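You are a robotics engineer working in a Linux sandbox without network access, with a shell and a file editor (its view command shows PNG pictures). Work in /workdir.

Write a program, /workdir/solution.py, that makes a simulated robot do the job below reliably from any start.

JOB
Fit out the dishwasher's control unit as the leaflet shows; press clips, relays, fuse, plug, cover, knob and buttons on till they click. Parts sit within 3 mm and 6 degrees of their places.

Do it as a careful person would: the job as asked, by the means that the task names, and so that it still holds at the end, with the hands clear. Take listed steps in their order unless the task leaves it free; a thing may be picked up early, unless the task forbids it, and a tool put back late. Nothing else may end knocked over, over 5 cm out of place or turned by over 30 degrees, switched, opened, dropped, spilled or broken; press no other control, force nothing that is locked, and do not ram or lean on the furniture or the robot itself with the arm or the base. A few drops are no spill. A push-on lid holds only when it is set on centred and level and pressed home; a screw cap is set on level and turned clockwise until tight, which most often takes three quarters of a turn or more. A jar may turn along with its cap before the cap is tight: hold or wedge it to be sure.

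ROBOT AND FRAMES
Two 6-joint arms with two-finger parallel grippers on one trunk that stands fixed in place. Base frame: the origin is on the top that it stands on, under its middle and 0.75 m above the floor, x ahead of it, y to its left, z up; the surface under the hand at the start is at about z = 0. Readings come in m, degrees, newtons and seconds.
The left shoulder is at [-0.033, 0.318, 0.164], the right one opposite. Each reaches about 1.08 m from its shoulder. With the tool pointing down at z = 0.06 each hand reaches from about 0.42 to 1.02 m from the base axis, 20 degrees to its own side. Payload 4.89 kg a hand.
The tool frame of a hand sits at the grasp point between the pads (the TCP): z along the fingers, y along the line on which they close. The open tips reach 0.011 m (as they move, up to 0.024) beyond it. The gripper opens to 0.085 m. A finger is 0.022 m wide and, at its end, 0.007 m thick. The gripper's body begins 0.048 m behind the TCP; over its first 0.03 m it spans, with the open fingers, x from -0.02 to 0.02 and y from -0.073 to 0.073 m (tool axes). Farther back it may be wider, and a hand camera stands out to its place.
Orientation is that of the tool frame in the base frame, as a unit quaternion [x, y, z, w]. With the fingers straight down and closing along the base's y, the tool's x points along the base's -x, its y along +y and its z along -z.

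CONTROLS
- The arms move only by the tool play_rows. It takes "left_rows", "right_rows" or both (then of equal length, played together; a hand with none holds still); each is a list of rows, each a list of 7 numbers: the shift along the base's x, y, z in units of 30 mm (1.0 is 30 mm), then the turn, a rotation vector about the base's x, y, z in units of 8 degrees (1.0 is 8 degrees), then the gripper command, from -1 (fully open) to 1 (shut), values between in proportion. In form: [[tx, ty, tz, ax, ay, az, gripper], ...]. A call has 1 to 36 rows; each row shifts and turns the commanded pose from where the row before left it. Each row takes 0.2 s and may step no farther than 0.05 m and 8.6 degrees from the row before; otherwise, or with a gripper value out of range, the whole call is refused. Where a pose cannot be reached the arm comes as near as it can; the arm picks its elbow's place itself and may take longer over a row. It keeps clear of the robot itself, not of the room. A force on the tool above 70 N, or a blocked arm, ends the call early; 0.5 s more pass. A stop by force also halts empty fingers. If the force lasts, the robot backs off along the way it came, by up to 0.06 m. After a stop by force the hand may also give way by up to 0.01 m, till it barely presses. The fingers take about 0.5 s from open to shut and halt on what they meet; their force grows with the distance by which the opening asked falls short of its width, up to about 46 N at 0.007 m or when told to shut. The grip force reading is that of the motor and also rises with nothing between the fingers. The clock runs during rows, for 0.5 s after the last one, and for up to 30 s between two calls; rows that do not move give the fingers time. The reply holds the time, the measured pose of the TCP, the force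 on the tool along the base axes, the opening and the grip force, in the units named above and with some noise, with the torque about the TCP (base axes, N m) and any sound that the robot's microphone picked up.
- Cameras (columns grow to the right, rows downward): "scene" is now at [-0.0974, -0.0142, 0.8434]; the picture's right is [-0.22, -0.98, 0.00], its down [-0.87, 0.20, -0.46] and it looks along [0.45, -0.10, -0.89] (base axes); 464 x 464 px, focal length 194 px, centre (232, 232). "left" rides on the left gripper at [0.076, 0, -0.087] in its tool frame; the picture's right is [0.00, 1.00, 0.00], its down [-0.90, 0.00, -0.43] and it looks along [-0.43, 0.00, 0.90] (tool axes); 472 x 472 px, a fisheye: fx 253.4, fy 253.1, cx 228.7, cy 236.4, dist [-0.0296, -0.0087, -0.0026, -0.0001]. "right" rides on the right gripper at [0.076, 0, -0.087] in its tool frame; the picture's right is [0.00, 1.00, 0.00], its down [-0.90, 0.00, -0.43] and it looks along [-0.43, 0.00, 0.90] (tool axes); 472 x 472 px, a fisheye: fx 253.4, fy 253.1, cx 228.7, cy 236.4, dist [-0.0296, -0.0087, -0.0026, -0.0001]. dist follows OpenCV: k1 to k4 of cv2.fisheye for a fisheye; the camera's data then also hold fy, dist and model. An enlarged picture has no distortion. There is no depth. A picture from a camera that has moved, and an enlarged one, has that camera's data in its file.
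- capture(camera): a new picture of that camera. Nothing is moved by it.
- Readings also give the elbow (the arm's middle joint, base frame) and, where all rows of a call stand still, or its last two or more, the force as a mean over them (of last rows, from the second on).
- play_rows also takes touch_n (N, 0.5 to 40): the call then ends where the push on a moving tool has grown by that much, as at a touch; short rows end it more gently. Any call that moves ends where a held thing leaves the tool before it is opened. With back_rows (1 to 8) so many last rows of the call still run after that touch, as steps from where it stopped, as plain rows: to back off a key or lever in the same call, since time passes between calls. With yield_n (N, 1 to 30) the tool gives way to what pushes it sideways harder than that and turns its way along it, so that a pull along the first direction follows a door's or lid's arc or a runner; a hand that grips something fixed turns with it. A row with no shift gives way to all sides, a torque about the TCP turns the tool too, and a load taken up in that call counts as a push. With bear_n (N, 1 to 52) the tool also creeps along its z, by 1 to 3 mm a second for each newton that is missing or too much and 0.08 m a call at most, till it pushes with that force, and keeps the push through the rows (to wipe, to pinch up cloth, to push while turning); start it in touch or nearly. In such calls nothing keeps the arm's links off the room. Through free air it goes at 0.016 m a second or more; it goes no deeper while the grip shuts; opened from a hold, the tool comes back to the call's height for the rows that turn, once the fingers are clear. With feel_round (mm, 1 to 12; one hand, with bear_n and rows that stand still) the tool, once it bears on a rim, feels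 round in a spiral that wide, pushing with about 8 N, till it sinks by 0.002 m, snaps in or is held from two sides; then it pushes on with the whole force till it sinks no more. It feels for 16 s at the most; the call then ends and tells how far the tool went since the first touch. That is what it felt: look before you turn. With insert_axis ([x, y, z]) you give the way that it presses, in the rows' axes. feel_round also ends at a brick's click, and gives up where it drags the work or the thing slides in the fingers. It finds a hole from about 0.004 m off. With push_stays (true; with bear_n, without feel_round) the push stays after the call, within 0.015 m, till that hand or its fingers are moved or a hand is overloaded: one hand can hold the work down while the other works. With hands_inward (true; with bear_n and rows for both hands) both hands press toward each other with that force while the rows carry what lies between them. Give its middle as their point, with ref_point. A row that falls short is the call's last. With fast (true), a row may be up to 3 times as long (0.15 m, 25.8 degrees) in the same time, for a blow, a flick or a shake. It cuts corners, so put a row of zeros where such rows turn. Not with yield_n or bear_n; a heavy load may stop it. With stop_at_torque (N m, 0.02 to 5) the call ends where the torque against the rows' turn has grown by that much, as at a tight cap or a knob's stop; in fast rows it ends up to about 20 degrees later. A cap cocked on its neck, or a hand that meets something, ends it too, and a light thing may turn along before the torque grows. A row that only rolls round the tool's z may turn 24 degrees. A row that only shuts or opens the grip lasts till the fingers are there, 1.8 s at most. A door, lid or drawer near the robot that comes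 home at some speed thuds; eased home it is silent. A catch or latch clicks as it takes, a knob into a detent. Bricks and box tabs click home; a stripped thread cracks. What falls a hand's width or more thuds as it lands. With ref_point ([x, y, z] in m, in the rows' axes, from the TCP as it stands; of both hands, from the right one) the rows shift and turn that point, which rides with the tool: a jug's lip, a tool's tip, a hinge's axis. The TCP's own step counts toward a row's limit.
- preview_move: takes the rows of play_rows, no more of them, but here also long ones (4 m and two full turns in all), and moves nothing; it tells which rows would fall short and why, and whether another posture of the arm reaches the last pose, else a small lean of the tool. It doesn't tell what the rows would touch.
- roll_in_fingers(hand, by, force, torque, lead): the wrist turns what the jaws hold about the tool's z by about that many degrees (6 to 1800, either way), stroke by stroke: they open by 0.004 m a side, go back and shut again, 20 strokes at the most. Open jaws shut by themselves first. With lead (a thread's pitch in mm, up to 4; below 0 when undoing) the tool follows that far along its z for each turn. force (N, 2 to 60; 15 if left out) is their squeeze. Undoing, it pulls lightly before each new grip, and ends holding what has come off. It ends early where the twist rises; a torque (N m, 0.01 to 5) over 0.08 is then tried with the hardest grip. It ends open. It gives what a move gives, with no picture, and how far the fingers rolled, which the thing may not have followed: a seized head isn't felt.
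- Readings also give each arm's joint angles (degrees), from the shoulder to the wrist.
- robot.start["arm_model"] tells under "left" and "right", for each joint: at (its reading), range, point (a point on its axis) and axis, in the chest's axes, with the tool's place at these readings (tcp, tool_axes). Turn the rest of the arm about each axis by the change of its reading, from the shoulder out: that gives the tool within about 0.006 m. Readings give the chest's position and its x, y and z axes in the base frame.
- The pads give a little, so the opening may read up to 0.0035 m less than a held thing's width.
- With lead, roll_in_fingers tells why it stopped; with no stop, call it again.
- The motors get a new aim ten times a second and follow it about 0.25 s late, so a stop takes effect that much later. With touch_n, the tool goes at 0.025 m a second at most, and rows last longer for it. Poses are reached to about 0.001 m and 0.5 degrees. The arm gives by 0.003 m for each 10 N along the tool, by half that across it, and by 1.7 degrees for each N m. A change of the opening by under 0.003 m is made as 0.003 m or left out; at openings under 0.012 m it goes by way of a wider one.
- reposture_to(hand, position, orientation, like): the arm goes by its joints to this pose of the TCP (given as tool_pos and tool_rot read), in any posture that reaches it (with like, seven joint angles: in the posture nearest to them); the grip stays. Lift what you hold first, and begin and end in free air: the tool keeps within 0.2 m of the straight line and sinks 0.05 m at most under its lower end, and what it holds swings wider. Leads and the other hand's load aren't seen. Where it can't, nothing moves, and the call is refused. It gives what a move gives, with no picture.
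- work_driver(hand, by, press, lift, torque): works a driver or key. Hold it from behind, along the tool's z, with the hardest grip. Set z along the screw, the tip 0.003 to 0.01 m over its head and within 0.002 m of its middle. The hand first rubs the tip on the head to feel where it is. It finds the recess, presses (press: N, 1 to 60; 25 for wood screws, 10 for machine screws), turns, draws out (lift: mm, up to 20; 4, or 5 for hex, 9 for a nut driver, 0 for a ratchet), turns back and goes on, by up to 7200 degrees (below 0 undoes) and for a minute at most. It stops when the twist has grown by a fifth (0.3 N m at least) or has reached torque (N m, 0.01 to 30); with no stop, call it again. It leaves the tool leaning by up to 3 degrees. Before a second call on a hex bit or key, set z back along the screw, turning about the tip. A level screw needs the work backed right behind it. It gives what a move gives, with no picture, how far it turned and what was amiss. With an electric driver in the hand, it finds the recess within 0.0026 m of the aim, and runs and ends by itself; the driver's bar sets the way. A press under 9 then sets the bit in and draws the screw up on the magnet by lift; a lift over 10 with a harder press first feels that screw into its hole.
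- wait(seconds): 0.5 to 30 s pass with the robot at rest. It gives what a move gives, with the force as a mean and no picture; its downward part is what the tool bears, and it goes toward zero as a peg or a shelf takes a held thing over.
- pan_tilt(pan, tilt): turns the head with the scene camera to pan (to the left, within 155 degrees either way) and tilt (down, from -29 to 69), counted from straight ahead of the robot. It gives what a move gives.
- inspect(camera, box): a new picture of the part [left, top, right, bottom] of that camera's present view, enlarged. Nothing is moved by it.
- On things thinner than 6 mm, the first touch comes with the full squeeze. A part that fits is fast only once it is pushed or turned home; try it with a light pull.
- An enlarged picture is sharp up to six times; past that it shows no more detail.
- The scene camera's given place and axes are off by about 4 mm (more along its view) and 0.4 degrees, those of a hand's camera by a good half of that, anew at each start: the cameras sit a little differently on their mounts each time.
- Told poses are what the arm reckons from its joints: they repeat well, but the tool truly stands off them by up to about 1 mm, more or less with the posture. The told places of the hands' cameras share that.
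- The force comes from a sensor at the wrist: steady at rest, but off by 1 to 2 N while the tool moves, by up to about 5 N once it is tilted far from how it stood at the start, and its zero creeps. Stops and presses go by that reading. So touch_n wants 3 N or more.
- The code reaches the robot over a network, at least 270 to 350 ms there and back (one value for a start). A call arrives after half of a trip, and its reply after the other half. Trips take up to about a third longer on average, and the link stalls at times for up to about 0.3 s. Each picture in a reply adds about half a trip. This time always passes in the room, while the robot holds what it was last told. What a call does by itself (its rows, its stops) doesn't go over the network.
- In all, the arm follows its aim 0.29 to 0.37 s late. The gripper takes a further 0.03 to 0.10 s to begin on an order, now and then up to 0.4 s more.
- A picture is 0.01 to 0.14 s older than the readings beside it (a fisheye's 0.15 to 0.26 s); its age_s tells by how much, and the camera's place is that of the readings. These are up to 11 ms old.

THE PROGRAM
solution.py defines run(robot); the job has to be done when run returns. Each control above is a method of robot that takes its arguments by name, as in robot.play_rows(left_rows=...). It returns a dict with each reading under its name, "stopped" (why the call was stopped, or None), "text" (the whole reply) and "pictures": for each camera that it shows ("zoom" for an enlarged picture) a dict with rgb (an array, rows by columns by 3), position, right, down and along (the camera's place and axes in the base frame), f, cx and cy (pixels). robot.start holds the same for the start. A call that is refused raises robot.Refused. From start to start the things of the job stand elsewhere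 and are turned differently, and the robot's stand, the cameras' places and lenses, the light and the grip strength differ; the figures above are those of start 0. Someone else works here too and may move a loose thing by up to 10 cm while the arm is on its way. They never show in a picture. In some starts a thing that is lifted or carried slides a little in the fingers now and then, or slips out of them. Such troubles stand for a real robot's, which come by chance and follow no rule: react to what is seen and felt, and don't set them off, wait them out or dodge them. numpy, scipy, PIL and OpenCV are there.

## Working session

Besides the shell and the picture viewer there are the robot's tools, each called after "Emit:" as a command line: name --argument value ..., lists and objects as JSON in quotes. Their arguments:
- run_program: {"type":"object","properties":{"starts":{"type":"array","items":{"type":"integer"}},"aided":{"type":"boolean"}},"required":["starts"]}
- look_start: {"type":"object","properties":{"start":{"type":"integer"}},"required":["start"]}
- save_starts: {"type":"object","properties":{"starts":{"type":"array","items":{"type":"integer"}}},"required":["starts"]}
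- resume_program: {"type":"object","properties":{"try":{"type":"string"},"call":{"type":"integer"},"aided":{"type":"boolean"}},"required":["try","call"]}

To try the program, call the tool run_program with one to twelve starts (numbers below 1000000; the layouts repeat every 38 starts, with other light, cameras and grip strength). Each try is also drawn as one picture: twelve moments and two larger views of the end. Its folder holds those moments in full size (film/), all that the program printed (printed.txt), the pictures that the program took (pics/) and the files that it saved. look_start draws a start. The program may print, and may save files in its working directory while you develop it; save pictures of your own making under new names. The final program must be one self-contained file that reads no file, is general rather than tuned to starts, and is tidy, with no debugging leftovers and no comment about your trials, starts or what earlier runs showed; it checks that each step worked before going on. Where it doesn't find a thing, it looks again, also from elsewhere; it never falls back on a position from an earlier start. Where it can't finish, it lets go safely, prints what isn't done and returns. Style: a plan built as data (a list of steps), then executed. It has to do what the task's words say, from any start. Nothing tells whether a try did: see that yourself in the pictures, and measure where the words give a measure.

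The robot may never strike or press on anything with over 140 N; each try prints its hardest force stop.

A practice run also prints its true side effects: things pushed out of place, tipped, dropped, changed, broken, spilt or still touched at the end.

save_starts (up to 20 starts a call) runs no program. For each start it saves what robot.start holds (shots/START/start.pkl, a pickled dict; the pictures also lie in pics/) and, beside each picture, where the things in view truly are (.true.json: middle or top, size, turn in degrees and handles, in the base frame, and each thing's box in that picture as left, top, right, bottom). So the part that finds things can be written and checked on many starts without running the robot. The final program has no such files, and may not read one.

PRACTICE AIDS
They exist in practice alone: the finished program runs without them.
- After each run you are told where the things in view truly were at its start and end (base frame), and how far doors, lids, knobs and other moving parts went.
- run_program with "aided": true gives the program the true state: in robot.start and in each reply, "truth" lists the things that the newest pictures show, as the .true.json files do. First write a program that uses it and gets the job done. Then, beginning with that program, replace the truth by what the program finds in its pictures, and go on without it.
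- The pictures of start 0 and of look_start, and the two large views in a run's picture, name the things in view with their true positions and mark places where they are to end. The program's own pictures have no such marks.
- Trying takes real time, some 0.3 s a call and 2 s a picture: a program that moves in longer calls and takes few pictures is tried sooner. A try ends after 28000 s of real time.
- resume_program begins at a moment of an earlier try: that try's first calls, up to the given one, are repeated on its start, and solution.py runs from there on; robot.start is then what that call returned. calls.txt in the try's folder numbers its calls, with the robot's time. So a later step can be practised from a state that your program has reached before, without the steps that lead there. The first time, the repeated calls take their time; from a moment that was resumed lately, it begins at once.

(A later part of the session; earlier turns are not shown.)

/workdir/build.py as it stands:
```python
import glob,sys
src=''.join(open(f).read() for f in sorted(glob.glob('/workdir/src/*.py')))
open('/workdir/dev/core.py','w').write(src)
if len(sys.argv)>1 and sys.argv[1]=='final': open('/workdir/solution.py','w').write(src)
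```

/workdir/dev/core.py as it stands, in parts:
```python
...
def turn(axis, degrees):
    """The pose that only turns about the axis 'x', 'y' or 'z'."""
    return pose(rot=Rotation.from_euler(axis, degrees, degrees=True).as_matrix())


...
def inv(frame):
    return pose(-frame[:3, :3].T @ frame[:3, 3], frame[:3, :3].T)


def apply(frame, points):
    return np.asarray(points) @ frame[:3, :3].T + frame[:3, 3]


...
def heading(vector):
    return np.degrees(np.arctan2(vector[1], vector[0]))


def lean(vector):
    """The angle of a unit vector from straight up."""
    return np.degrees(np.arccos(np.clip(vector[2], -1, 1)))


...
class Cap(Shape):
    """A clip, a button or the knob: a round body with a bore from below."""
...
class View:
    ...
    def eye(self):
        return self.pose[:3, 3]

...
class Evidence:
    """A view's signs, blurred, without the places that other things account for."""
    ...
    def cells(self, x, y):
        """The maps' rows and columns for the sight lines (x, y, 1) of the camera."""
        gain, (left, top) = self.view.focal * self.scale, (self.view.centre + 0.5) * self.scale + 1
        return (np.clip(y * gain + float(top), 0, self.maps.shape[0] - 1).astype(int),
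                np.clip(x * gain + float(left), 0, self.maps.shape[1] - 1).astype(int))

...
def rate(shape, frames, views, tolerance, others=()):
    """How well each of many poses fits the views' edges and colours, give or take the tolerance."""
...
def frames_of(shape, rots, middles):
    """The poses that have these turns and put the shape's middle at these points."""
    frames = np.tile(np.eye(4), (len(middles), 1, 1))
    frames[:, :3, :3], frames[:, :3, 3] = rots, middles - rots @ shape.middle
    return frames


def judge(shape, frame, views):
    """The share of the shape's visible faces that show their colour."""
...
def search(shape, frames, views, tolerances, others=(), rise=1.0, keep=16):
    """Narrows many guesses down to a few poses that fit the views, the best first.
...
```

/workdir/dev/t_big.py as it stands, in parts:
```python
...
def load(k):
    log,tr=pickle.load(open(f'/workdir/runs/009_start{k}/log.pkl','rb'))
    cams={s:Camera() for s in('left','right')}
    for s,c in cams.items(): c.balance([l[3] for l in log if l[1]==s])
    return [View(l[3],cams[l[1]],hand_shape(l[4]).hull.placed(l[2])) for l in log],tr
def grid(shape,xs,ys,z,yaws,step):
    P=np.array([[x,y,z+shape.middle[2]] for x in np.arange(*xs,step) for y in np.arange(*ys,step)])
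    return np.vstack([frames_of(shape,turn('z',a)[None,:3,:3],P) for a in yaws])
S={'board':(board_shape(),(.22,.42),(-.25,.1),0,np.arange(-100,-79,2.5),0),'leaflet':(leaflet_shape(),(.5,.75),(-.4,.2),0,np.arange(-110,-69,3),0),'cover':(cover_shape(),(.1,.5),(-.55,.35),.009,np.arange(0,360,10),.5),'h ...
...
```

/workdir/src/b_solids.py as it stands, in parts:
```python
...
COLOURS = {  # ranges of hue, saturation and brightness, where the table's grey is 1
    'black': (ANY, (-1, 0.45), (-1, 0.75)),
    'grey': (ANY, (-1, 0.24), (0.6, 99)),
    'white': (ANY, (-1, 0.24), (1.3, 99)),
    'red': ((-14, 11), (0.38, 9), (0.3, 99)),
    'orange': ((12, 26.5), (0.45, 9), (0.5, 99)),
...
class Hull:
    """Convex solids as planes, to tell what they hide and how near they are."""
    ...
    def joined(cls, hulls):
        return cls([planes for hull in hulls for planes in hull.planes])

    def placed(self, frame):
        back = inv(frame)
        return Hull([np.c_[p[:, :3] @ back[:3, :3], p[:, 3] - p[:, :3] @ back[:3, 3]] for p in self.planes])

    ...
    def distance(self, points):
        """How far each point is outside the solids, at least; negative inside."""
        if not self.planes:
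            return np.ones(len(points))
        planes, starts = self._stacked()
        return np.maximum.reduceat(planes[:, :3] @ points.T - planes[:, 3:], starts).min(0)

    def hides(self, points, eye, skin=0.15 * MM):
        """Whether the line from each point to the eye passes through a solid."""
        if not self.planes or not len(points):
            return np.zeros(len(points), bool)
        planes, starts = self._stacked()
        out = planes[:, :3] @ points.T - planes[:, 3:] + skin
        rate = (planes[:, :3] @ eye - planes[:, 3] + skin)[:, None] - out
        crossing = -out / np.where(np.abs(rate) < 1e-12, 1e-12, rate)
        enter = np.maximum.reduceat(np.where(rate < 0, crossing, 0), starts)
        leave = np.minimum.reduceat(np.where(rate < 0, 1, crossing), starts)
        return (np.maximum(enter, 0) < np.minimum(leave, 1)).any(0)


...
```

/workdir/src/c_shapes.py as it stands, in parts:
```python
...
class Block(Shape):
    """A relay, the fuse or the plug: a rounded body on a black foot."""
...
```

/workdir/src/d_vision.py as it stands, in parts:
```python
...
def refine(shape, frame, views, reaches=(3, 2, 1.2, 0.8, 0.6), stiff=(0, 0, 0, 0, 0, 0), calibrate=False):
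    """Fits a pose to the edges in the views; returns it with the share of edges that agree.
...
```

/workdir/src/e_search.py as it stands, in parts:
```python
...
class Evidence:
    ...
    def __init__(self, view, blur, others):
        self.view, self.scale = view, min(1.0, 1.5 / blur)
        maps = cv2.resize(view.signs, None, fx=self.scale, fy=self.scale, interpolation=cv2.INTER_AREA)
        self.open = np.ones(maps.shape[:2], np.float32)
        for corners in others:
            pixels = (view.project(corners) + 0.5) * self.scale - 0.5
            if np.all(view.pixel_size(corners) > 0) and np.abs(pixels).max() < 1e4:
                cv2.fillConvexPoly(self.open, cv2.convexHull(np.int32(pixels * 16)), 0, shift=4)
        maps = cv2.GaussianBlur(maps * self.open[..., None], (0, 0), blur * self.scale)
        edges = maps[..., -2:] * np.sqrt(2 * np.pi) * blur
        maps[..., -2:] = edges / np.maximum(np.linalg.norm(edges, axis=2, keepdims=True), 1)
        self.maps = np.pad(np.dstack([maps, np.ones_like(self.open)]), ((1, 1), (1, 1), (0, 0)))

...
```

```bash
cd /workdir && sed -i 's|self.view, self.scale = view, min(1.0, 1.5 / blur)|self.view, self.scale = view, 0.5 ** np.clip(np.floor(np.log2(blur / 1.2)), 0, 3)|' src/e_search.py && python build.py && python dev/t_big.py
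```

```text
1 board    1.6s [88. 74. 69.] err [ 0.3  1.4 -0.5] -0.2 tilt 0.0 0 ag 0.00 col 0.00
1 leaflet  0.4s [106. 102.  99.] err [ 5.1  0.7 -0.5] -0.3 tilt 0.0 0 ag 0.00 col 0.00
1 cover    1.4s [120.  90.  90.] err [ 1.9 -1.1 -2.4] 0.0 tilt 2.0 0 ag 0.00 col 0.00
1 housing  1.5s [113.  95.  85.] err [ 1.5  1.3 -4. ] 0.2 tilt 0.8 1 ag 0.00 col 0.00
1 card     1.3s [73. 59. 58.] err [6.5 2.  1.3] -1.4 tilt 4.1 9 ag 0.00 col 0.00
4 board    1.5s [85. 66. 66.] err [-0.6 -1.5 -0.5] 0.2 tilt 0.0 0 ag 0.00 col 0.00
4 leaflet  0.4s [100.  97.  96.] err [ 0.7  0.3 -0.5] -0.1 tilt 0.0 0 ag 0.00 col 0.00
4 cover    1.4s [121. 100.  94.] err [-0.3  0.1 -3.2] -0.0 tilt 1.5 0 ag 0.00 col 0.00
4 housing  1.4s [114.  91.  88.] err [-0.4 -0.2  4. ] 0.8 tilt 1.3 2 ag 0.00 col 0.00
4 card     1.4s [80. 63. 58.] err [-2.5  0.  -3.3] 0.3 tilt 3.7 0 ag 0.00 col 0.00
7 board    1.6s [84. 65. 63.] err [-0.7  3.1 -0.5] -0.7 tilt 0.0 0 ag 0.00 col 0.00
7 leaflet  0.4s [101.  97.  94.] err [ 2.2  1.2 -0.5] -0.4 tilt 0.0 0 ag 0.00 col 0.00
7 cover    1.4s [121. 110.  98.] err [-1.4  2.2 -4.2] -0.3 tilt 0.7 0 ag 0.00 col 0.00
7 housing  1.4s [114. 105.  96.] err [ 1.3  2.5 -1.4] 0.2 tilt 0.7 0 ag 0.00 col 0.00
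7 card     1.3s [81. 65. 64.] err [ 3.6  2.4 -2.5] -0.2 tilt 0.3 0 ag 0.00 col 0.00
13 board    1.5s [89. 71. 66.] err [ 0.1  0.5 -0.5] 0.4 tilt 0.0 0 ag 0.00 col 0.00
13 leaflet  0.4s [105. 100.  99.] err [-0.   5.2 -0.5] 0.9 tilt 0.0 0 ag 0.00 col 0.00
13 cover    1.4s [118. 102.  96.] err [ 2.4  3.7 -3.7] 0.0 tilt 1.0 0 ag 0.00 col 0.00
13 housing  1.4s [105.  90.  84.] err [-0.5  0.8 -0.9] 0.0 tilt 1.8 1 ag 0.00 col 0.00
13 card     1.4s [74. 64. 58.] err [-3.1  0.2 -6.1] -0.9 tilt 1.6 6 ag 0.00 col 0.00
16 board    1.6s [89. 68. 68.] err [-2.3  0.1 -0.5] -0.4 tilt 0.0 0 ag 0.00 col 0.00
16 leaflet  0.4s [95. 94. 92.] err [ 0.3 -0.6 -0.5] 0.6 tilt 0.0 0 ag 0.00 col 0.00
16 cover    1.4s [119. 103.  94.] err [-0.8 -0.8 -2. ] -0.3 tilt 0.4 0 ag 0.00 col 0.00
16 housing  1.5s [106. 101.  89.] err [-1.5  1.3 -3.4] 0.4 tilt 0.5 3 ag 0.00 col 0.00
16 card     1.3s [72. 54. 48.] err [ 3.   1.6 -0.3] -0.5 tilt 5.4 7 ag 0.00 col 0.00
22 board    1.6s [79. 64. 63.] err [-2.6  2.6 -0.5] -1.0 tilt 0.0 0 ag 0.00 col 0.00
22 leaflet  0.5s [94. 91. 89.] err [ 3.5 -0.3 -0.5] -0.1 tilt 0.0 0 ag 0.00 col 0.00
22 cover    1.4s [120.  99.  99.] err [-3.2  2.2  0.3] -0.2 tilt 2.5 0 ag 0.00 col 0.00
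22 housing  1.4s [108. 107.  97.] err [-1.8  2.4 -1.7] -1.0 tilt 0.9 0 ag 0.00 col 0.00
22 card     1.2s [76. 62. 56.] err [ 4.   0.9 -5.1] 0.8 tilt 10.6 13 ag 0.00 col 0.00
26 board    1.5s [86. 72. 67.] err [-2.5 -2.1 -0.5] -0.2 tilt 0.0 0 ag 0.00 col 0.00
26 leaflet  0.4s [95. 94. 92.] err [-2.3 -0.4 -0.5] 0.5 tilt 0.0 0 ag 0.00 col 0.00
26 cover    1.4s [121.  97.  88.] err [-0.4 -1.7 -0.9] -0.4 tilt 0.9 0 ag 0.00 col 0.00
26 housing  1.3s [104.  81.  75.] err [-0.2 -1.9 -2.9] 0.7 tilt 0.7 2 ag 0.00 col 0.00
26 card     1.3s [88. 78. 68.] err [-2.6 -2.2 -7.9] -0.0 tilt 1.1 0 ag 0.00 col 0.00
35 board    1.6s [87. 72. 68.] err [-1.7  2.  -0.5] -0.1 tilt 0.0 0 ag 0.00 col 0.00
35 leaflet  0.4s [100.  99.  97.] err [-1.3  0.4 -0.5] -0.5 tilt 0.0 0 ag 0.00 col 0.00
35 cover    1.4s [120. 106. 101.] err [-1.1  1.  -5.4] 0.3 tilt 1.6 0 ag 0.00 col 0.00
35 housing  1.4s [118.  97.  96.] err [-1.7 -0.4 -2.3] -0.2 tilt 0.6 0 ag 0.00 col 0.00
35 card     1.2s [74. 68. 64.] err [ 3.1 -0.4 -2.9] 1.0 tilt 4.1 9 ag 0.00 col 0.00
```

```bash
cd /workdir && python - <<'E'
s=open('src/b_solids.py').read()
s=s.replace("return (np.maximum(enter, 0) < np.minimum(leave, 1)).any(0)","return ((np.maximum(enter, 0) < leave) & (leave < 1)).any(0)")
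open('src/b_solids.py','w').write(s)
E
python build.py; cat > dev/t_small.py <<'E'
from t_big import *
P={'blue r':Block((28,17,28),(22,10),'blue'),'orange':Block((28,21,31),(18,14),'orange'),'fuse':Block((24,13,25),(19,7),'yellow'),'plug':Block((16,20,24),(10,14),'purple'),
'knob':Cap(32,20,'grey'),'green':Cap(18,15,'green'),'red':Cap(18,15,'red'),'clip':Cap(15,14,'white')}
for k in (1,4,7,13,16,22,26,35):
    vs,tr=load(k); big={}; out=[]
    for n,(sh,xs,ys,z,yaws,rise) in S.items():
        F=search(sh,grid(sh,xs,ys,z,yaws,.012),vs,(8,5,3),rise=rise,keep=10)
        f,ag=refine(sh,F[0],vs,(5,4,3,2),stiff=(0,0,0,0,0,0) if rise else (0,0,1,1,1,0)); big[n]=(sh,f)
        t=[t for t in tr if n in t['name']][0]
        out.append('%s %.0f %.1f %.0f %.2f %.2f'%(n[:4],np.linalg.norm(apply(f,sh.middle)-t['centre'])*1000,(heading(f[:3,0])-t['yaw']+180)%360-180,lean(f[:3,2])-t['tilt'],ag,judge(sh,f,vs)))
    print(k,' | '.join(out)); out=[]; t0=time.time()
    hull=Hull.joined([sh.hull.placed(f) for sh,f in big.values()])
    G=np.array([[x,y,0] for x in np.arange(.08,.6,.004) for y in np.arange(-.6,.45,.004)])
    top=np.zeros(len(G))
    for n in('board',):
        sh,f=big[n]; top[sh.hull.placed(f).distance(G+[0,0,.004])<0]=.009
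    G[:,2]=top
    for n,sh in P.items():
        others=[apply(f,np.vstack([s.lower,s.upper])) for b,f in big.values() for s in b.solids if s.colour not in('wood','black','green') or s.colour==sh.colour if not s.flat and (b is not big['board'][0])]
        M=G+[0,0,sh.size.min()/2]; c=np.zeros(len(M))
        for v in vs:
            e=Evidence(v,3,others); l=apply(inv(v.pose),M)
            c=np.maximum(c,e.maps[...,list(COLOURS).index(sh.colour)][e.cells(l[:,0]/l[:,2],l[:,1]/l[:,2])])
        M=M[c>.35]
        rots=[np.eye(4)]+[turn('z',a)@turn('x',90) for a in range(0,360,45)]+([] if sh.is_round else [turn('z',a) for a in (45,90,135)])
        if len(M)>5000: rots=rots[:1]
        F=search(sh,np.vstack([frames_of(sh,r[None,:3,:3],M) for r in rots]),vs,(3,2),others,rise=1,keep=24)
        sc=rate(sh,F,vs,.002,others); ch=[]
        for f,s_ in zip(F,sc):
            m=apply(f,sh.middle)
            if all(np.linalg.norm(m-o[0])>.013 for o in ch): ch.append((m,s_))
        T=[t['centre'] for t in tr if n in t['name']]
        out.append(n+' '+','.join('%.0f:%.0f'%(s_*100,min(np.linalg.norm((m-t)[:2]) for t in T)*1000) for m,s_ in ch[:len(T)+1]))
    print('   ',' | '.join(out),'%.0fs'%(time.time()-t0))
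E
cd dev && python t_small.py
```

```text
1 boar 1 -0.1 0 0.53 0.60 | leaf 4 0.4 0 0.66 0.96 | cove 4 -0.1 2 0.82 0.86 | hous 5 0.1 0 0.64 0.83 | card 5 -0.5 -2 0.59 0.62
    blue r 88:2,88:3,74:316 | orange 69:1,49:1 | fuse 83:1 | plug 60:2 | knob 107:3,63:289 | green 97:2,56:597 | red 88:3 | clip 100:3,76:4,65:178 5s
4 boar 1 -0.1 0 0.60 0.59 | leaf 2 -0.1 0 0.93 0.87 | cove 2 0.2 1 0.93 0.79 | hous 2 0.4 -0 0.59 0.90 | card 5 -0.5 0 0.80 0.62
    blue r 87:4,81:6,74:8 | orange 82:0 | fuse 82:1 | plug 45:7,40:10 | knob 98:1,67:175 | green 107:2,52:586 | red 94:2 | clip 78:2,65:1,54:184 5s
7 boar 2 -0.7 0 0.54 0.52 | leaf 3 -0.9 0 0.70 0.92 | cove 4 -0.1 0 0.93 0.77 | hous 5 -0.2 1 0.60 0.94 | card 6 -0.1 0 0.83 0.62
    blue r 91:4,81:3,65:362 | orange 78:3 | fuse 81:4 | plug 56:7 | knob 99:2,61:312 | green 106:2 | red 104:3 | clip 76:3,74:2,53:187 5s
13 boar 1 0.3 0 0.54 0.62 | leaf 5 0.4 0 0.90 0.94 | cove 7 0.1 0 0.86 0.79 | hous 1 0.3 1 0.54 0.74 | card 2 0.0 0 0.84 0.58
    blue r 81:1,71:390,70:391 | orange 71:2,63:9 | fuse 80:2 | plug 51:2,42:12 | knob 98:1,63:473 | green 104:4 | red 101:4 | clip 89:4,87:4 4s
16 boar 1 0.1 0 0.63 0.65 | leaf 5 0.1 0 0.79 0.87 | cove 2 -0.1 1 0.93 0.82 | hous 1 -0.3 1 0.66 0.81 | card 1 -0.5 0 0.86 0.55
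    blue r 85:2,85:0,68:370 | orange 70:1 | fuse 83:1 | plug 50:1,39:13 | knob 103:1,61:120 | green 106:1 | red 90:2 | clip 86:3,75:1,58:493 5s
22 boar 3 -1.0 0 0.42 0.55 | leaf 5 -0.5 0 0.71 0.91 | cove 5 -0.2 1 0.81 0.82 | hous 4 -0.2 1 0.54 0.95 | card 4 0.3 0 0.85 0.65
    blue r 81:2,71:402,70:3 | orange 68:3 | fuse 82:1 | plug 54:2 | knob 97:0,60:80 | green 100:3,57:555 | red 96:2 | clip 87:2,76:2,54:458 5s
26 boar 3 0.2 0 0.54 0.63 | leaf 1 0.6 0 0.75 0.90 | cove 2 -0.0 0 0.93 0.90 | hous 3 0.3 -0 0.69 0.67 | card 3 0.5 0 0.86 0.67
    blue r 87:4,83:3,74:7 | orange 76:2,55:15 | fuse 80:4 | plug 62:4 | knob 101:1,61:291 | green 102:1,56:592 | red 88:2 | clip 100:2,86:3,58:170 5s
35 boar 3 -0.2 0 0.56 0.54 | leaf 1 -0.7 0 0.83 0.90 | cove 5 -0.1 0 0.93 0.78 | hous 5 0.0 1 0.68 0.95 | card 3 0.7 -0 0.80 0.50
    blue r 88:1,85:1 | orange 71:3,51:21 | fuse 77:2 | plug 63:1 | knob 101:0,59:162 | green 106:2 | red 102:2 | clip 92:2,85:2,56:149 6s
```

```bash
cd /workdir && ls && cat build.py && cat src/a_head.py src/b_solids.py src/c_shapes.py
```

```text
build.py
dev
mont.py
pics
runs
shots
solution.py
src
start0
truth.pkl
truth_all.py
v
import glob,sys
src=''.join(open(f).read() for f in sorted(glob.glob('/workdir/src/*.py')))
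open('/workdir/dev/core.py','w').write(src)
if len(sys.argv)>1 and sys.argv[1]=='final': open('/workdir/solution.py','w').write(src)
"""Fits out the dishwasher's control unit, step by step as its leaflet shows.

Lengths are in metres (in millimetres where a part's shape is written down),
angles in degrees, and poses are 4 x 4 matrices in the robot's base frame.
"""
import functools
import itertools

import cv2
import numpy as np
from scipy.spatial.transform import Rotation

MM = 0.001


class Trouble(Exception):
    """Something did not go as planned; the step has to be looked at anew."""


# ---------------------------------------------------------------- geometry

def turn(axis, degrees):
    """The pose that only turns about the axis 'x', 'y' or 'z'."""
    return pose(rot=Rotation.from_euler(axis, degrees, degrees=True).as_matrix())


def pose(at=(0, 0, 0), rot=np.eye(3)):
    result = np.eye(4)
    result[:3, :3], result[:3, 3] = rot, at
    return result


def shift(x=0.0, y=0.0, z=0.0):
    return pose((x, y, z))


def twist(six):
    """The pose of a small shift and rotation vector."""
    return pose(six[:3], Rotation.from_rotvec(six[3:]).as_matrix())


def inv(frame):
    return pose(-frame[:3, :3].T @ frame[:3, 3], frame[:3, :3].T)


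def apply(frame, points):
    return np.asarray(points) @ frame[:3, :3].T + frame[:3, 3]


def unit(vectors):
    return vectors / np.maximum(np.linalg.norm(vectors, axis=-1, keepdims=True), 1e-12)


def between(start, end):
    """The shift and the rotation vector (degrees) that lead from start to end."""
    spin = Rotation.from_matrix(end[:3, :3] @ start[:3, :3].T).as_rotvec(degrees=True)
    return end[:3, 3] - start[:3, 3], spin


def apart(first, second):
    """The distance and the angle between two poses."""
    return tuple(np.linalg.norm(part) for part in between(first, second))


def heading(vector):
    return np.degrees(np.arctan2(vector[1], vector[0]))


def lean(vector):
    """The angle of a unit vector from straight up."""
    return np.degrees(np.arccos(np.clip(vector[2], -1, 1)))


DOWN = turn('y', 180)


# ------------------------------------------------------------------ solids

ANY = (-999, 999)
COLOURS = {  # ranges of hue, saturation and brightness, where the table's grey is 1
    'black': (ANY, (-1, 0.45), (-1, 0.75)),
    'grey': (ANY, (-1, 0.24), (0.6, 99)),
    'white': (ANY, (-1, 0.24), (1.3, 99)),
    'red': ((-14, 11), (0.38, 9), (0.3, 99)),
    'orange': ((12, 26.5), (0.45, 9), (0.5, 99)),
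    'wood': ((22, 41), (0.25, 9), (0.5, 99)),
    'yellow': ((41, 66), (0.28, 9), (0.5, 99)),
    'green': ((112, 155), (0.25, 9), (0.2, 99)),
    'blue': ((198, 242), (0.28, 9), (0.25, 99)),
    'purple': ((252, 295), (0.28, 9), (0.25, 99)),
}


def rect(width, depth, x=0.0, y=0.0):
    """A rectangle's corners, counter-clockwise."""
    return np.array([[-1, -1], [1, -1], [1, 1], [-1, 1]]) * [width / 2, depth / 2] + [x, y]


def circle(diameter, x=0.0, y=0.0):
    angles = np.linspace(0, 2 * np.pi, 32 if diameter > 10.5 else 16, endpoint=False)
    return np.c_[np.cos(angles), np.sin(angles)] * diameter / 2 + [x, y]


def at_height(outline, z):
    return np.c_[outline, np.full(len(outline), z)] * MM


class Solid:
    """A convex body between a lower and an upper outline.

    A solid of no height is a mark on a face: a hole or a print. A plain solid
    hides things and can be bumped into, but its edges are not looked for.
    """

    def __init__(self, outline, bottom, top, colour=None, upper=None, plain=False, facing=1, rounding=0.0):
        self.lower = at_height(outline, bottom)
        self.upper = at_height(outline if upper is None else upper, top)
        self.colour, self.plain, self.facing, self.rounding = colour, plain, facing, rounding * MM
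        self.flat = bottom == top

    def side_normals(self):
        return unit(np.cross(np.roll(self.lower, -1, 0) - self.lower, self.upper - self.lower))

    def planes(self):
        """Rows (normal, offset) of the faces; a point is inside where normal . point < offset."""
        sides = self.side_normals()
        planes = np.c_[sides, (sides * self.lower).sum(1)][::max(1, len(sides) // 16)]
        return np.vstack([planes, [0, 0, 1, self.upper[0, 2]], [0, 0, -1, -self.lower[0, 2]]])

    def edges(self):
        """Tuples (start, end, the normals of both faces, whether it shows only as an outline)."""
        up = np.array([0.0, 0.0, 1.0])
        ends = zip(self.lower, np.roll(self.lower, -1, 0), self.upper, np.roll(self.upper, -1, 0))
        if self.flat:
            return [(a, b, up * self.facing, up * self.facing, False) for a, b, _, _ in ends]
        sides, found = self.side_normals(), []
        for i, (a, b, c, d) in enumerate(ends):
            found += [(a, b, sides[i], -up, False), (c, d, sides[i], up, False),
                      (a, c, sides[i], sides[i - 1], len(sides) > 4)]
        return found

    def patches(self, spacing):
        """Rows (point, normal, area) that cover the surface evenly."""
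        rows = []
        caps = [(self.upper, self.facing)] if self.flat else [(self.upper, 1), (self.lower, -1)]
        for outline, side in caps:
            low, size = outline.min(0), np.ptp(outline, axis=0)
            counts = np.ceil(size[:2] / spacing).astype(int)
            for u, v in itertools.product(*[(np.arange(n) + 0.5) / n for n in counts]):
                if len(outline) == 4 or np.hypot(u - 0.5, v - 0.5) < 0.5:
                    rows.append([*(low + size * [u, v, 0]), 0, 0, side, np.prod(size[:2] / counts)])
        if self.flat:
            return rows
        normals = self.side_normals()
        lengths = np.linalg.norm(np.roll(self.lower, -1, 0) - self.lower, axis=1)
        height = self.upper[0, 2] - self.lower[0, 2]
        across, upward = max(8, int(lengths.sum() / spacing)), int(np.ceil(height / spacing))
        way = np.interp((np.arange(across) + 0.5) / across * lengths.sum(),
                        np.r_[0, np.cumsum(lengths)], np.arange(len(lengths) + 1))
        for place, v in itertools.product(way, (np.arange(upward) + 0.5) / upward):
            i, ring = int(place), self.lower * (1 - v) + self.upper * v
            point = ring[i] + (ring[(i + 1) % len(ring)] - ring[i]) * (place - i)
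            rows.append([*point, *normals[i], lengths.sum() * height / across / upward])
        return rows


class Hull:
    """Convex solids as planes, to tell what they hide and how near they are."""

    def __init__(self, planes):
        self.planes = planes

    @classmethod
    def of(cls, solids):
        return cls([solid.planes() for solid in solids if not solid.flat])

    @classmethod
    def joined(cls, hulls):
        return cls([planes for hull in hulls for planes in hull.planes])

    def placed(self, frame):
        back = inv(frame)
        return Hull([np.c_[p[:, :3] @ back[:3, :3], p[:, 3] - p[:, :3] @ back[:3, 3]] for p in self.planes])

    def _stacked(self):
        return np.vstack(self.planes), np.cumsum([0] + [len(p) for p in self.planes[:-1]])

    def distance(self, points):
        """How far each point is outside the solids, at least; negative inside."""
        if not self.planes:
            return np.ones(len(points))
        planes, starts = self._stacked()
        return np.maximum.reduceat(planes[:, :3] @ points.T - planes[:, 3:], starts).min(0)

    def hides(self, points, eye, skin=0.15 * MM):
        """Whether the line from each point to the eye passes through a solid."""
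        if not self.planes or not len(points):
            return np.zeros(len(points), bool)
        planes, starts = self._stacked()
        out = planes[:, :3] @ points.T - planes[:, 3:] + skin
        rate = (planes[:, :3] @ eye - planes[:, 3] + skin)[:, None] - out
        crossing = -out / np.where(np.abs(rate) < 1e-12, 1e-12, rate)
        enter = np.maximum.reduceat(np.where(rate < 0, crossing, 0), starts)
        leave = np.minimum.reduceat(np.where(rate < 0, 1, crossing), starts)
        return ((np.maximum(enter, 0) < leave) & (leave < 1)).any(0)


class Shape:
    """A rigid thing made of solids, with sample points on its edges and faces."""
    is_round, tumbles = False, False

    def __init__(self, solids, spacing):
        self.solids, spacing = solids, spacing * MM
        self.hull = Hull.of(solids)
        self.corners = np.vstack([np.vstack([s.lower, s.upper]) for s in solids])
        self.middle = (self.corners.min(0) + self.corners.max(0)) / 2
        self.radius = np.linalg.norm(self.corners - self.middle, axis=1).max()
        rows = []
        for solid in (s for s in solids if not s.plain):
            for start, end, first, second, smooth in solid.edges():
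                count = max(int(np.linalg.norm(end - start) / spacing + 0.637), 0 if smooth else 1)
                rows += [[*(start + (end - start) * (k + 0.5) / count), *unit(end - start), *first, *second,
                          smooth, solid.rounding] for k in range(count)]
        self.edges = np.array(rows).reshape(-1, 14)
        faces = np.array([[*row, list(COLOURS).index(s.colour)]
                          for s in solids if s.colour for row in s.patches(spacing * 1.5)]).reshape(-1, 8)
        self.faces = faces[self.hull.distance(faces[:, :3] + faces[:, 3:6] * 0.3 * MM) > 0]

    def edges_facing(self, eye):
        """Which edge points an eye in the shape's frame sees, and where they seem to lie."""
        points, ways, first, second, smooth, rounding = np.split(self.edges, [3, 6, 9, 12, 13], axis=1)
        sight = unit(eye - points)
        a, b, along = ((vectors * sight).sum(1, keepdims=True) for vectors in (first, second, ways))
        seen = (np.where(smooth > 0, a * b < 0, np.maximum(a, b) > 0.12) & (np.abs(along) < 0.93))[:, 0]
        seen[seen] = ~self.hull.hides(points[seen], eye)
        outward = unit(np.where(a * b < 0, first * np.abs(b) + second * np.abs(a), first + second))
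        return seen, points + rounding * (outward - first - second)

    def faces_facing(self, eye):
        """Which face points an eye in the shape's frame sees."""
        points, normals = self.faces[:, :3], self.faces[:, 3:6]
        seen = (normals * unit(eye - points)).sum(1) > 0.15
        seen[seen] = ~self.hull.hides((points + normals * 0.3 * MM)[seen], eye)
        return seen

    @functools.cache
    def clues(self, count):
        """About so many edge points, and half as many face points, to search by."""
        edges, faces, above = self.edges, self.faces, np.array([0, 0, 5.0])
        if not self.tumbles:
            edges, faces = edges[self.edges_facing(above)[0]], faces[self.faces_facing(above)]
        shuffle, colours = np.random.default_rng(0).permutation, np.unique(faces[:, 7])
        faces = [shuffle(faces[faces[:, 7] == colour])[:count // 2 // len(colours)] for colour in colours]
        return np.float32(shuffle(edges)[:count]), np.float32(np.vstack(faces))

    def alike(self, first, second, distance, angle):
        """Whether two poses look the same."""
        cosines = (first[:3, :3] * second[:3, :3]).sum(0)
        across = 1 if self.is_round else abs(cosines[0]) if self.tumbles else cosines[0]
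        return (np.linalg.norm(apply(first, self.middle) - apply(second, self.middle)) < distance
                and min(cosines[2], across) > np.cos(np.radians(angle)))


# ------------------------------------------------------------------ shapes

PINS = [(-74, -44), (74, -44), (74, 44)]
SHAFTS = {'knob': (-30, -38), 'green button': (18, -38), 'red button': (52, -38)}
SOCKETS = {  # middle, outside, mouth, colour
    'first blue relay': ((-58, 32), (30, 19), (24.6, 12.6), 'blue'),
    'second blue relay': ((-20, 32), (30, 19), (24.6, 12.6), 'blue'),
    'orange relay': ((22, 32), (30, 23), (20.6, 16.6), 'orange'),
    'fuse': ((-58, -8), (26, 15), (21.6, 9.6), 'yellow'),
    'plug': ((60, 4), (18, 22), (12.6, 16.6), 'purple'),
}
CARD_IN_HOUSING = shift(17 * MM, 0, 15 * MM)
COVER_ON_HOUSING = shift(z=20 * MM)
HOUSING_ON_BOARD = shift(-10 * MM, -42 * MM, 9 * MM)


def peg(middle, bottom, top, colour=None):
    """A pin or a shaft with its tapered tip."""
    return [Solid(circle(6.4, *middle), bottom, top - 1.5),
            Solid(circle(6.4, *middle), top - 1.5, top, colour, upper=circle(3.4, *middle), plain=True)]


def board_shape():
    slots = [(-249.3, 23, 11), (-184.5, 23, 11), (-119.7, 19, 15), (-58, 20, 8)]
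    return Shape([Solid(rect(730, 230), 0, 9, 'wood'), Solid(rect(300, 34, -128, 75.5), 9, 17, 'wood')]
                 + [Solid(rect(width, depth, x, 75.5), 17, 17) for x, width, depth in slots]
                 + [Solid(rect(12, 124, x, -42), 9, 17) for x in (-275, -205)], 8)


def leaflet_shape():
    return Shape([Solid(rect(398, 193), 0, 265, 'grey', upper=rect(398, 40, 0, 76.5))], 10)


def housing_shape():
    solids = [Solid(rect(220, 130), 0, 4, 'black', plain=True),
              Solid(rect(27.5, 47, -86.8), 4, 35, rounding=0.5),
              Solid(rect(30, 25.5, -86.8), 4, 37.7, 'yellow', rounding=1.0)]
    for side in (-1, 1):
        solids += [Solid(rect(220, 6, 0, side * 62), 0, 20), Solid(rect(6, 130, side * 107), 0, 20),
                   Solid(rect(202, 2, 0, side * 60), 20, 26, upper=rect(202, 0.8, 0, side * 59.8)),
                   Solid(rect(2, 112, side * 105), 20, 26, upper=rect(0.8, 112, side * 104.8))]
    solids += [Solid(circle(11.6, x + 17, y), 4, 15) for x, y in PINS + [(-74, 44), (0, 10)]]
    return Shape(solids + [solid for x, y in PINS for solid in peg((x + 17, y), 15, 28)], 3)


def card_shape():
    solids = [Solid(rect(170, 112), 0, 2.6, 'green'), Solid(rect(44, 14, 0, -5), 2.6, 24)]
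    for middle, outside, mouth, colour in SOCKETS.values():
        solids += [Solid(rect(*outside, *middle), 2.6, 9.6, colour), Solid(rect(*mouth, *middle), 9.6, 9.6)]
    for middle in SHAFTS.values():
        solids += [Solid(rect(12, 12, *middle), 2.6, 9.6, 'black', rounding=0.6)] + peg(middle, 9.6, 53.6)
    return Shape(solids + [Solid(circle(7, *middle), 2.6, 2.6) for middle in PINS], 3)


def cover_shape():
    return Shape([Solid(rect(220, 130), 0, 38, 'white'), Solid(rect(60, 28, 0, 5), 38, 52.5, 'black', rounding=1.3)]
                 + [Solid(circle(10, x + 17, y), 38, 38) for x, y in SHAFTS.values()]
                 + [Solid(rect(2, 30, x, 37), 38, 38) for x in range(-98, -61, 6)], 3)


class Block(Shape):
    """A relay, the fuse or the plug: a rounded body on a black foot."""
    tumbles = True

    def __init__(self, size, foot, colour):
        width, depth, height = size
        super().__init__([Solid(rect(width, depth), 6, height, colour, rounding=1.3),
                          Solid(rect(*foot), 1, 6, 'black'),
                          Solid(rect(foot[0] - 2, foot[1] - 2), 0, 1, 'black', upper=rect(*foot)),
                          Solid(rect(width - 6, 4), height, height)], 1.2)
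        self.size, self.colour = np.array(size) * MM, colour


class Cap(Shape):
    """A clip, a button or the knob: a round body with a bore from below."""
    tumbles, is_round = True, True

    def __init__(self, diameter, height, colour):
        super().__init__([Solid(circle(diameter), 0, height - 1.5, colour),
                          Solid(circle(diameter), height - 1.5, height, colour, upper=circle(diameter - 3)),
                          Solid(circle(9.2), 0, 0, facing=-1), Solid(circle(6.4), 0, 0, 'black', facing=-1)], 1.0)
        self.size, self.colour = np.array([diameter, diameter, height]) * MM, colour


def tip_reach(opening):
    """How far the finger tips stand beyond the TCP."""
    return -0.03315 + np.sqrt(0.05715 ** 2 - (opening / 2 - 0.0057) ** 2)


@functools.cache
def _hand_shape(opening):
    half, tip, knuckle = opening / 2, tip_reach(opening * MM) / MM, 63 + 0.12 * opening

    def span(width, inner, outer):
        return rect(width, outer - inner, 0, side * (inner + outer) / 2)

    solids = [Solid(rect(40, 2 * knuckle), -85, -48), Solid(rect(76, 90), -300, -85),
              Solid(rect(70, 36, 66), -120, -82), Solid(rect(26, 50, -42), -124, -84)]
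    for side in (-1, 1):
        solids += [Solid(span(22, half, half + 7.5), tip - 9, tip),
                   Solid(span(27, half, half + 31), tip - 45, tip - 9, upper=span(22, half, half + 12)),
                   Solid(span(38, 0, knuckle), -60, tip - 45, upper=span(30, half - 3, half + 31))]
    return Shape(solids, 5)


def hand_shape(opening):
    """The gripper with its camera and wrist, in the tool's frame."""
    return _hand_shape(int(round(opening / MM)))
```

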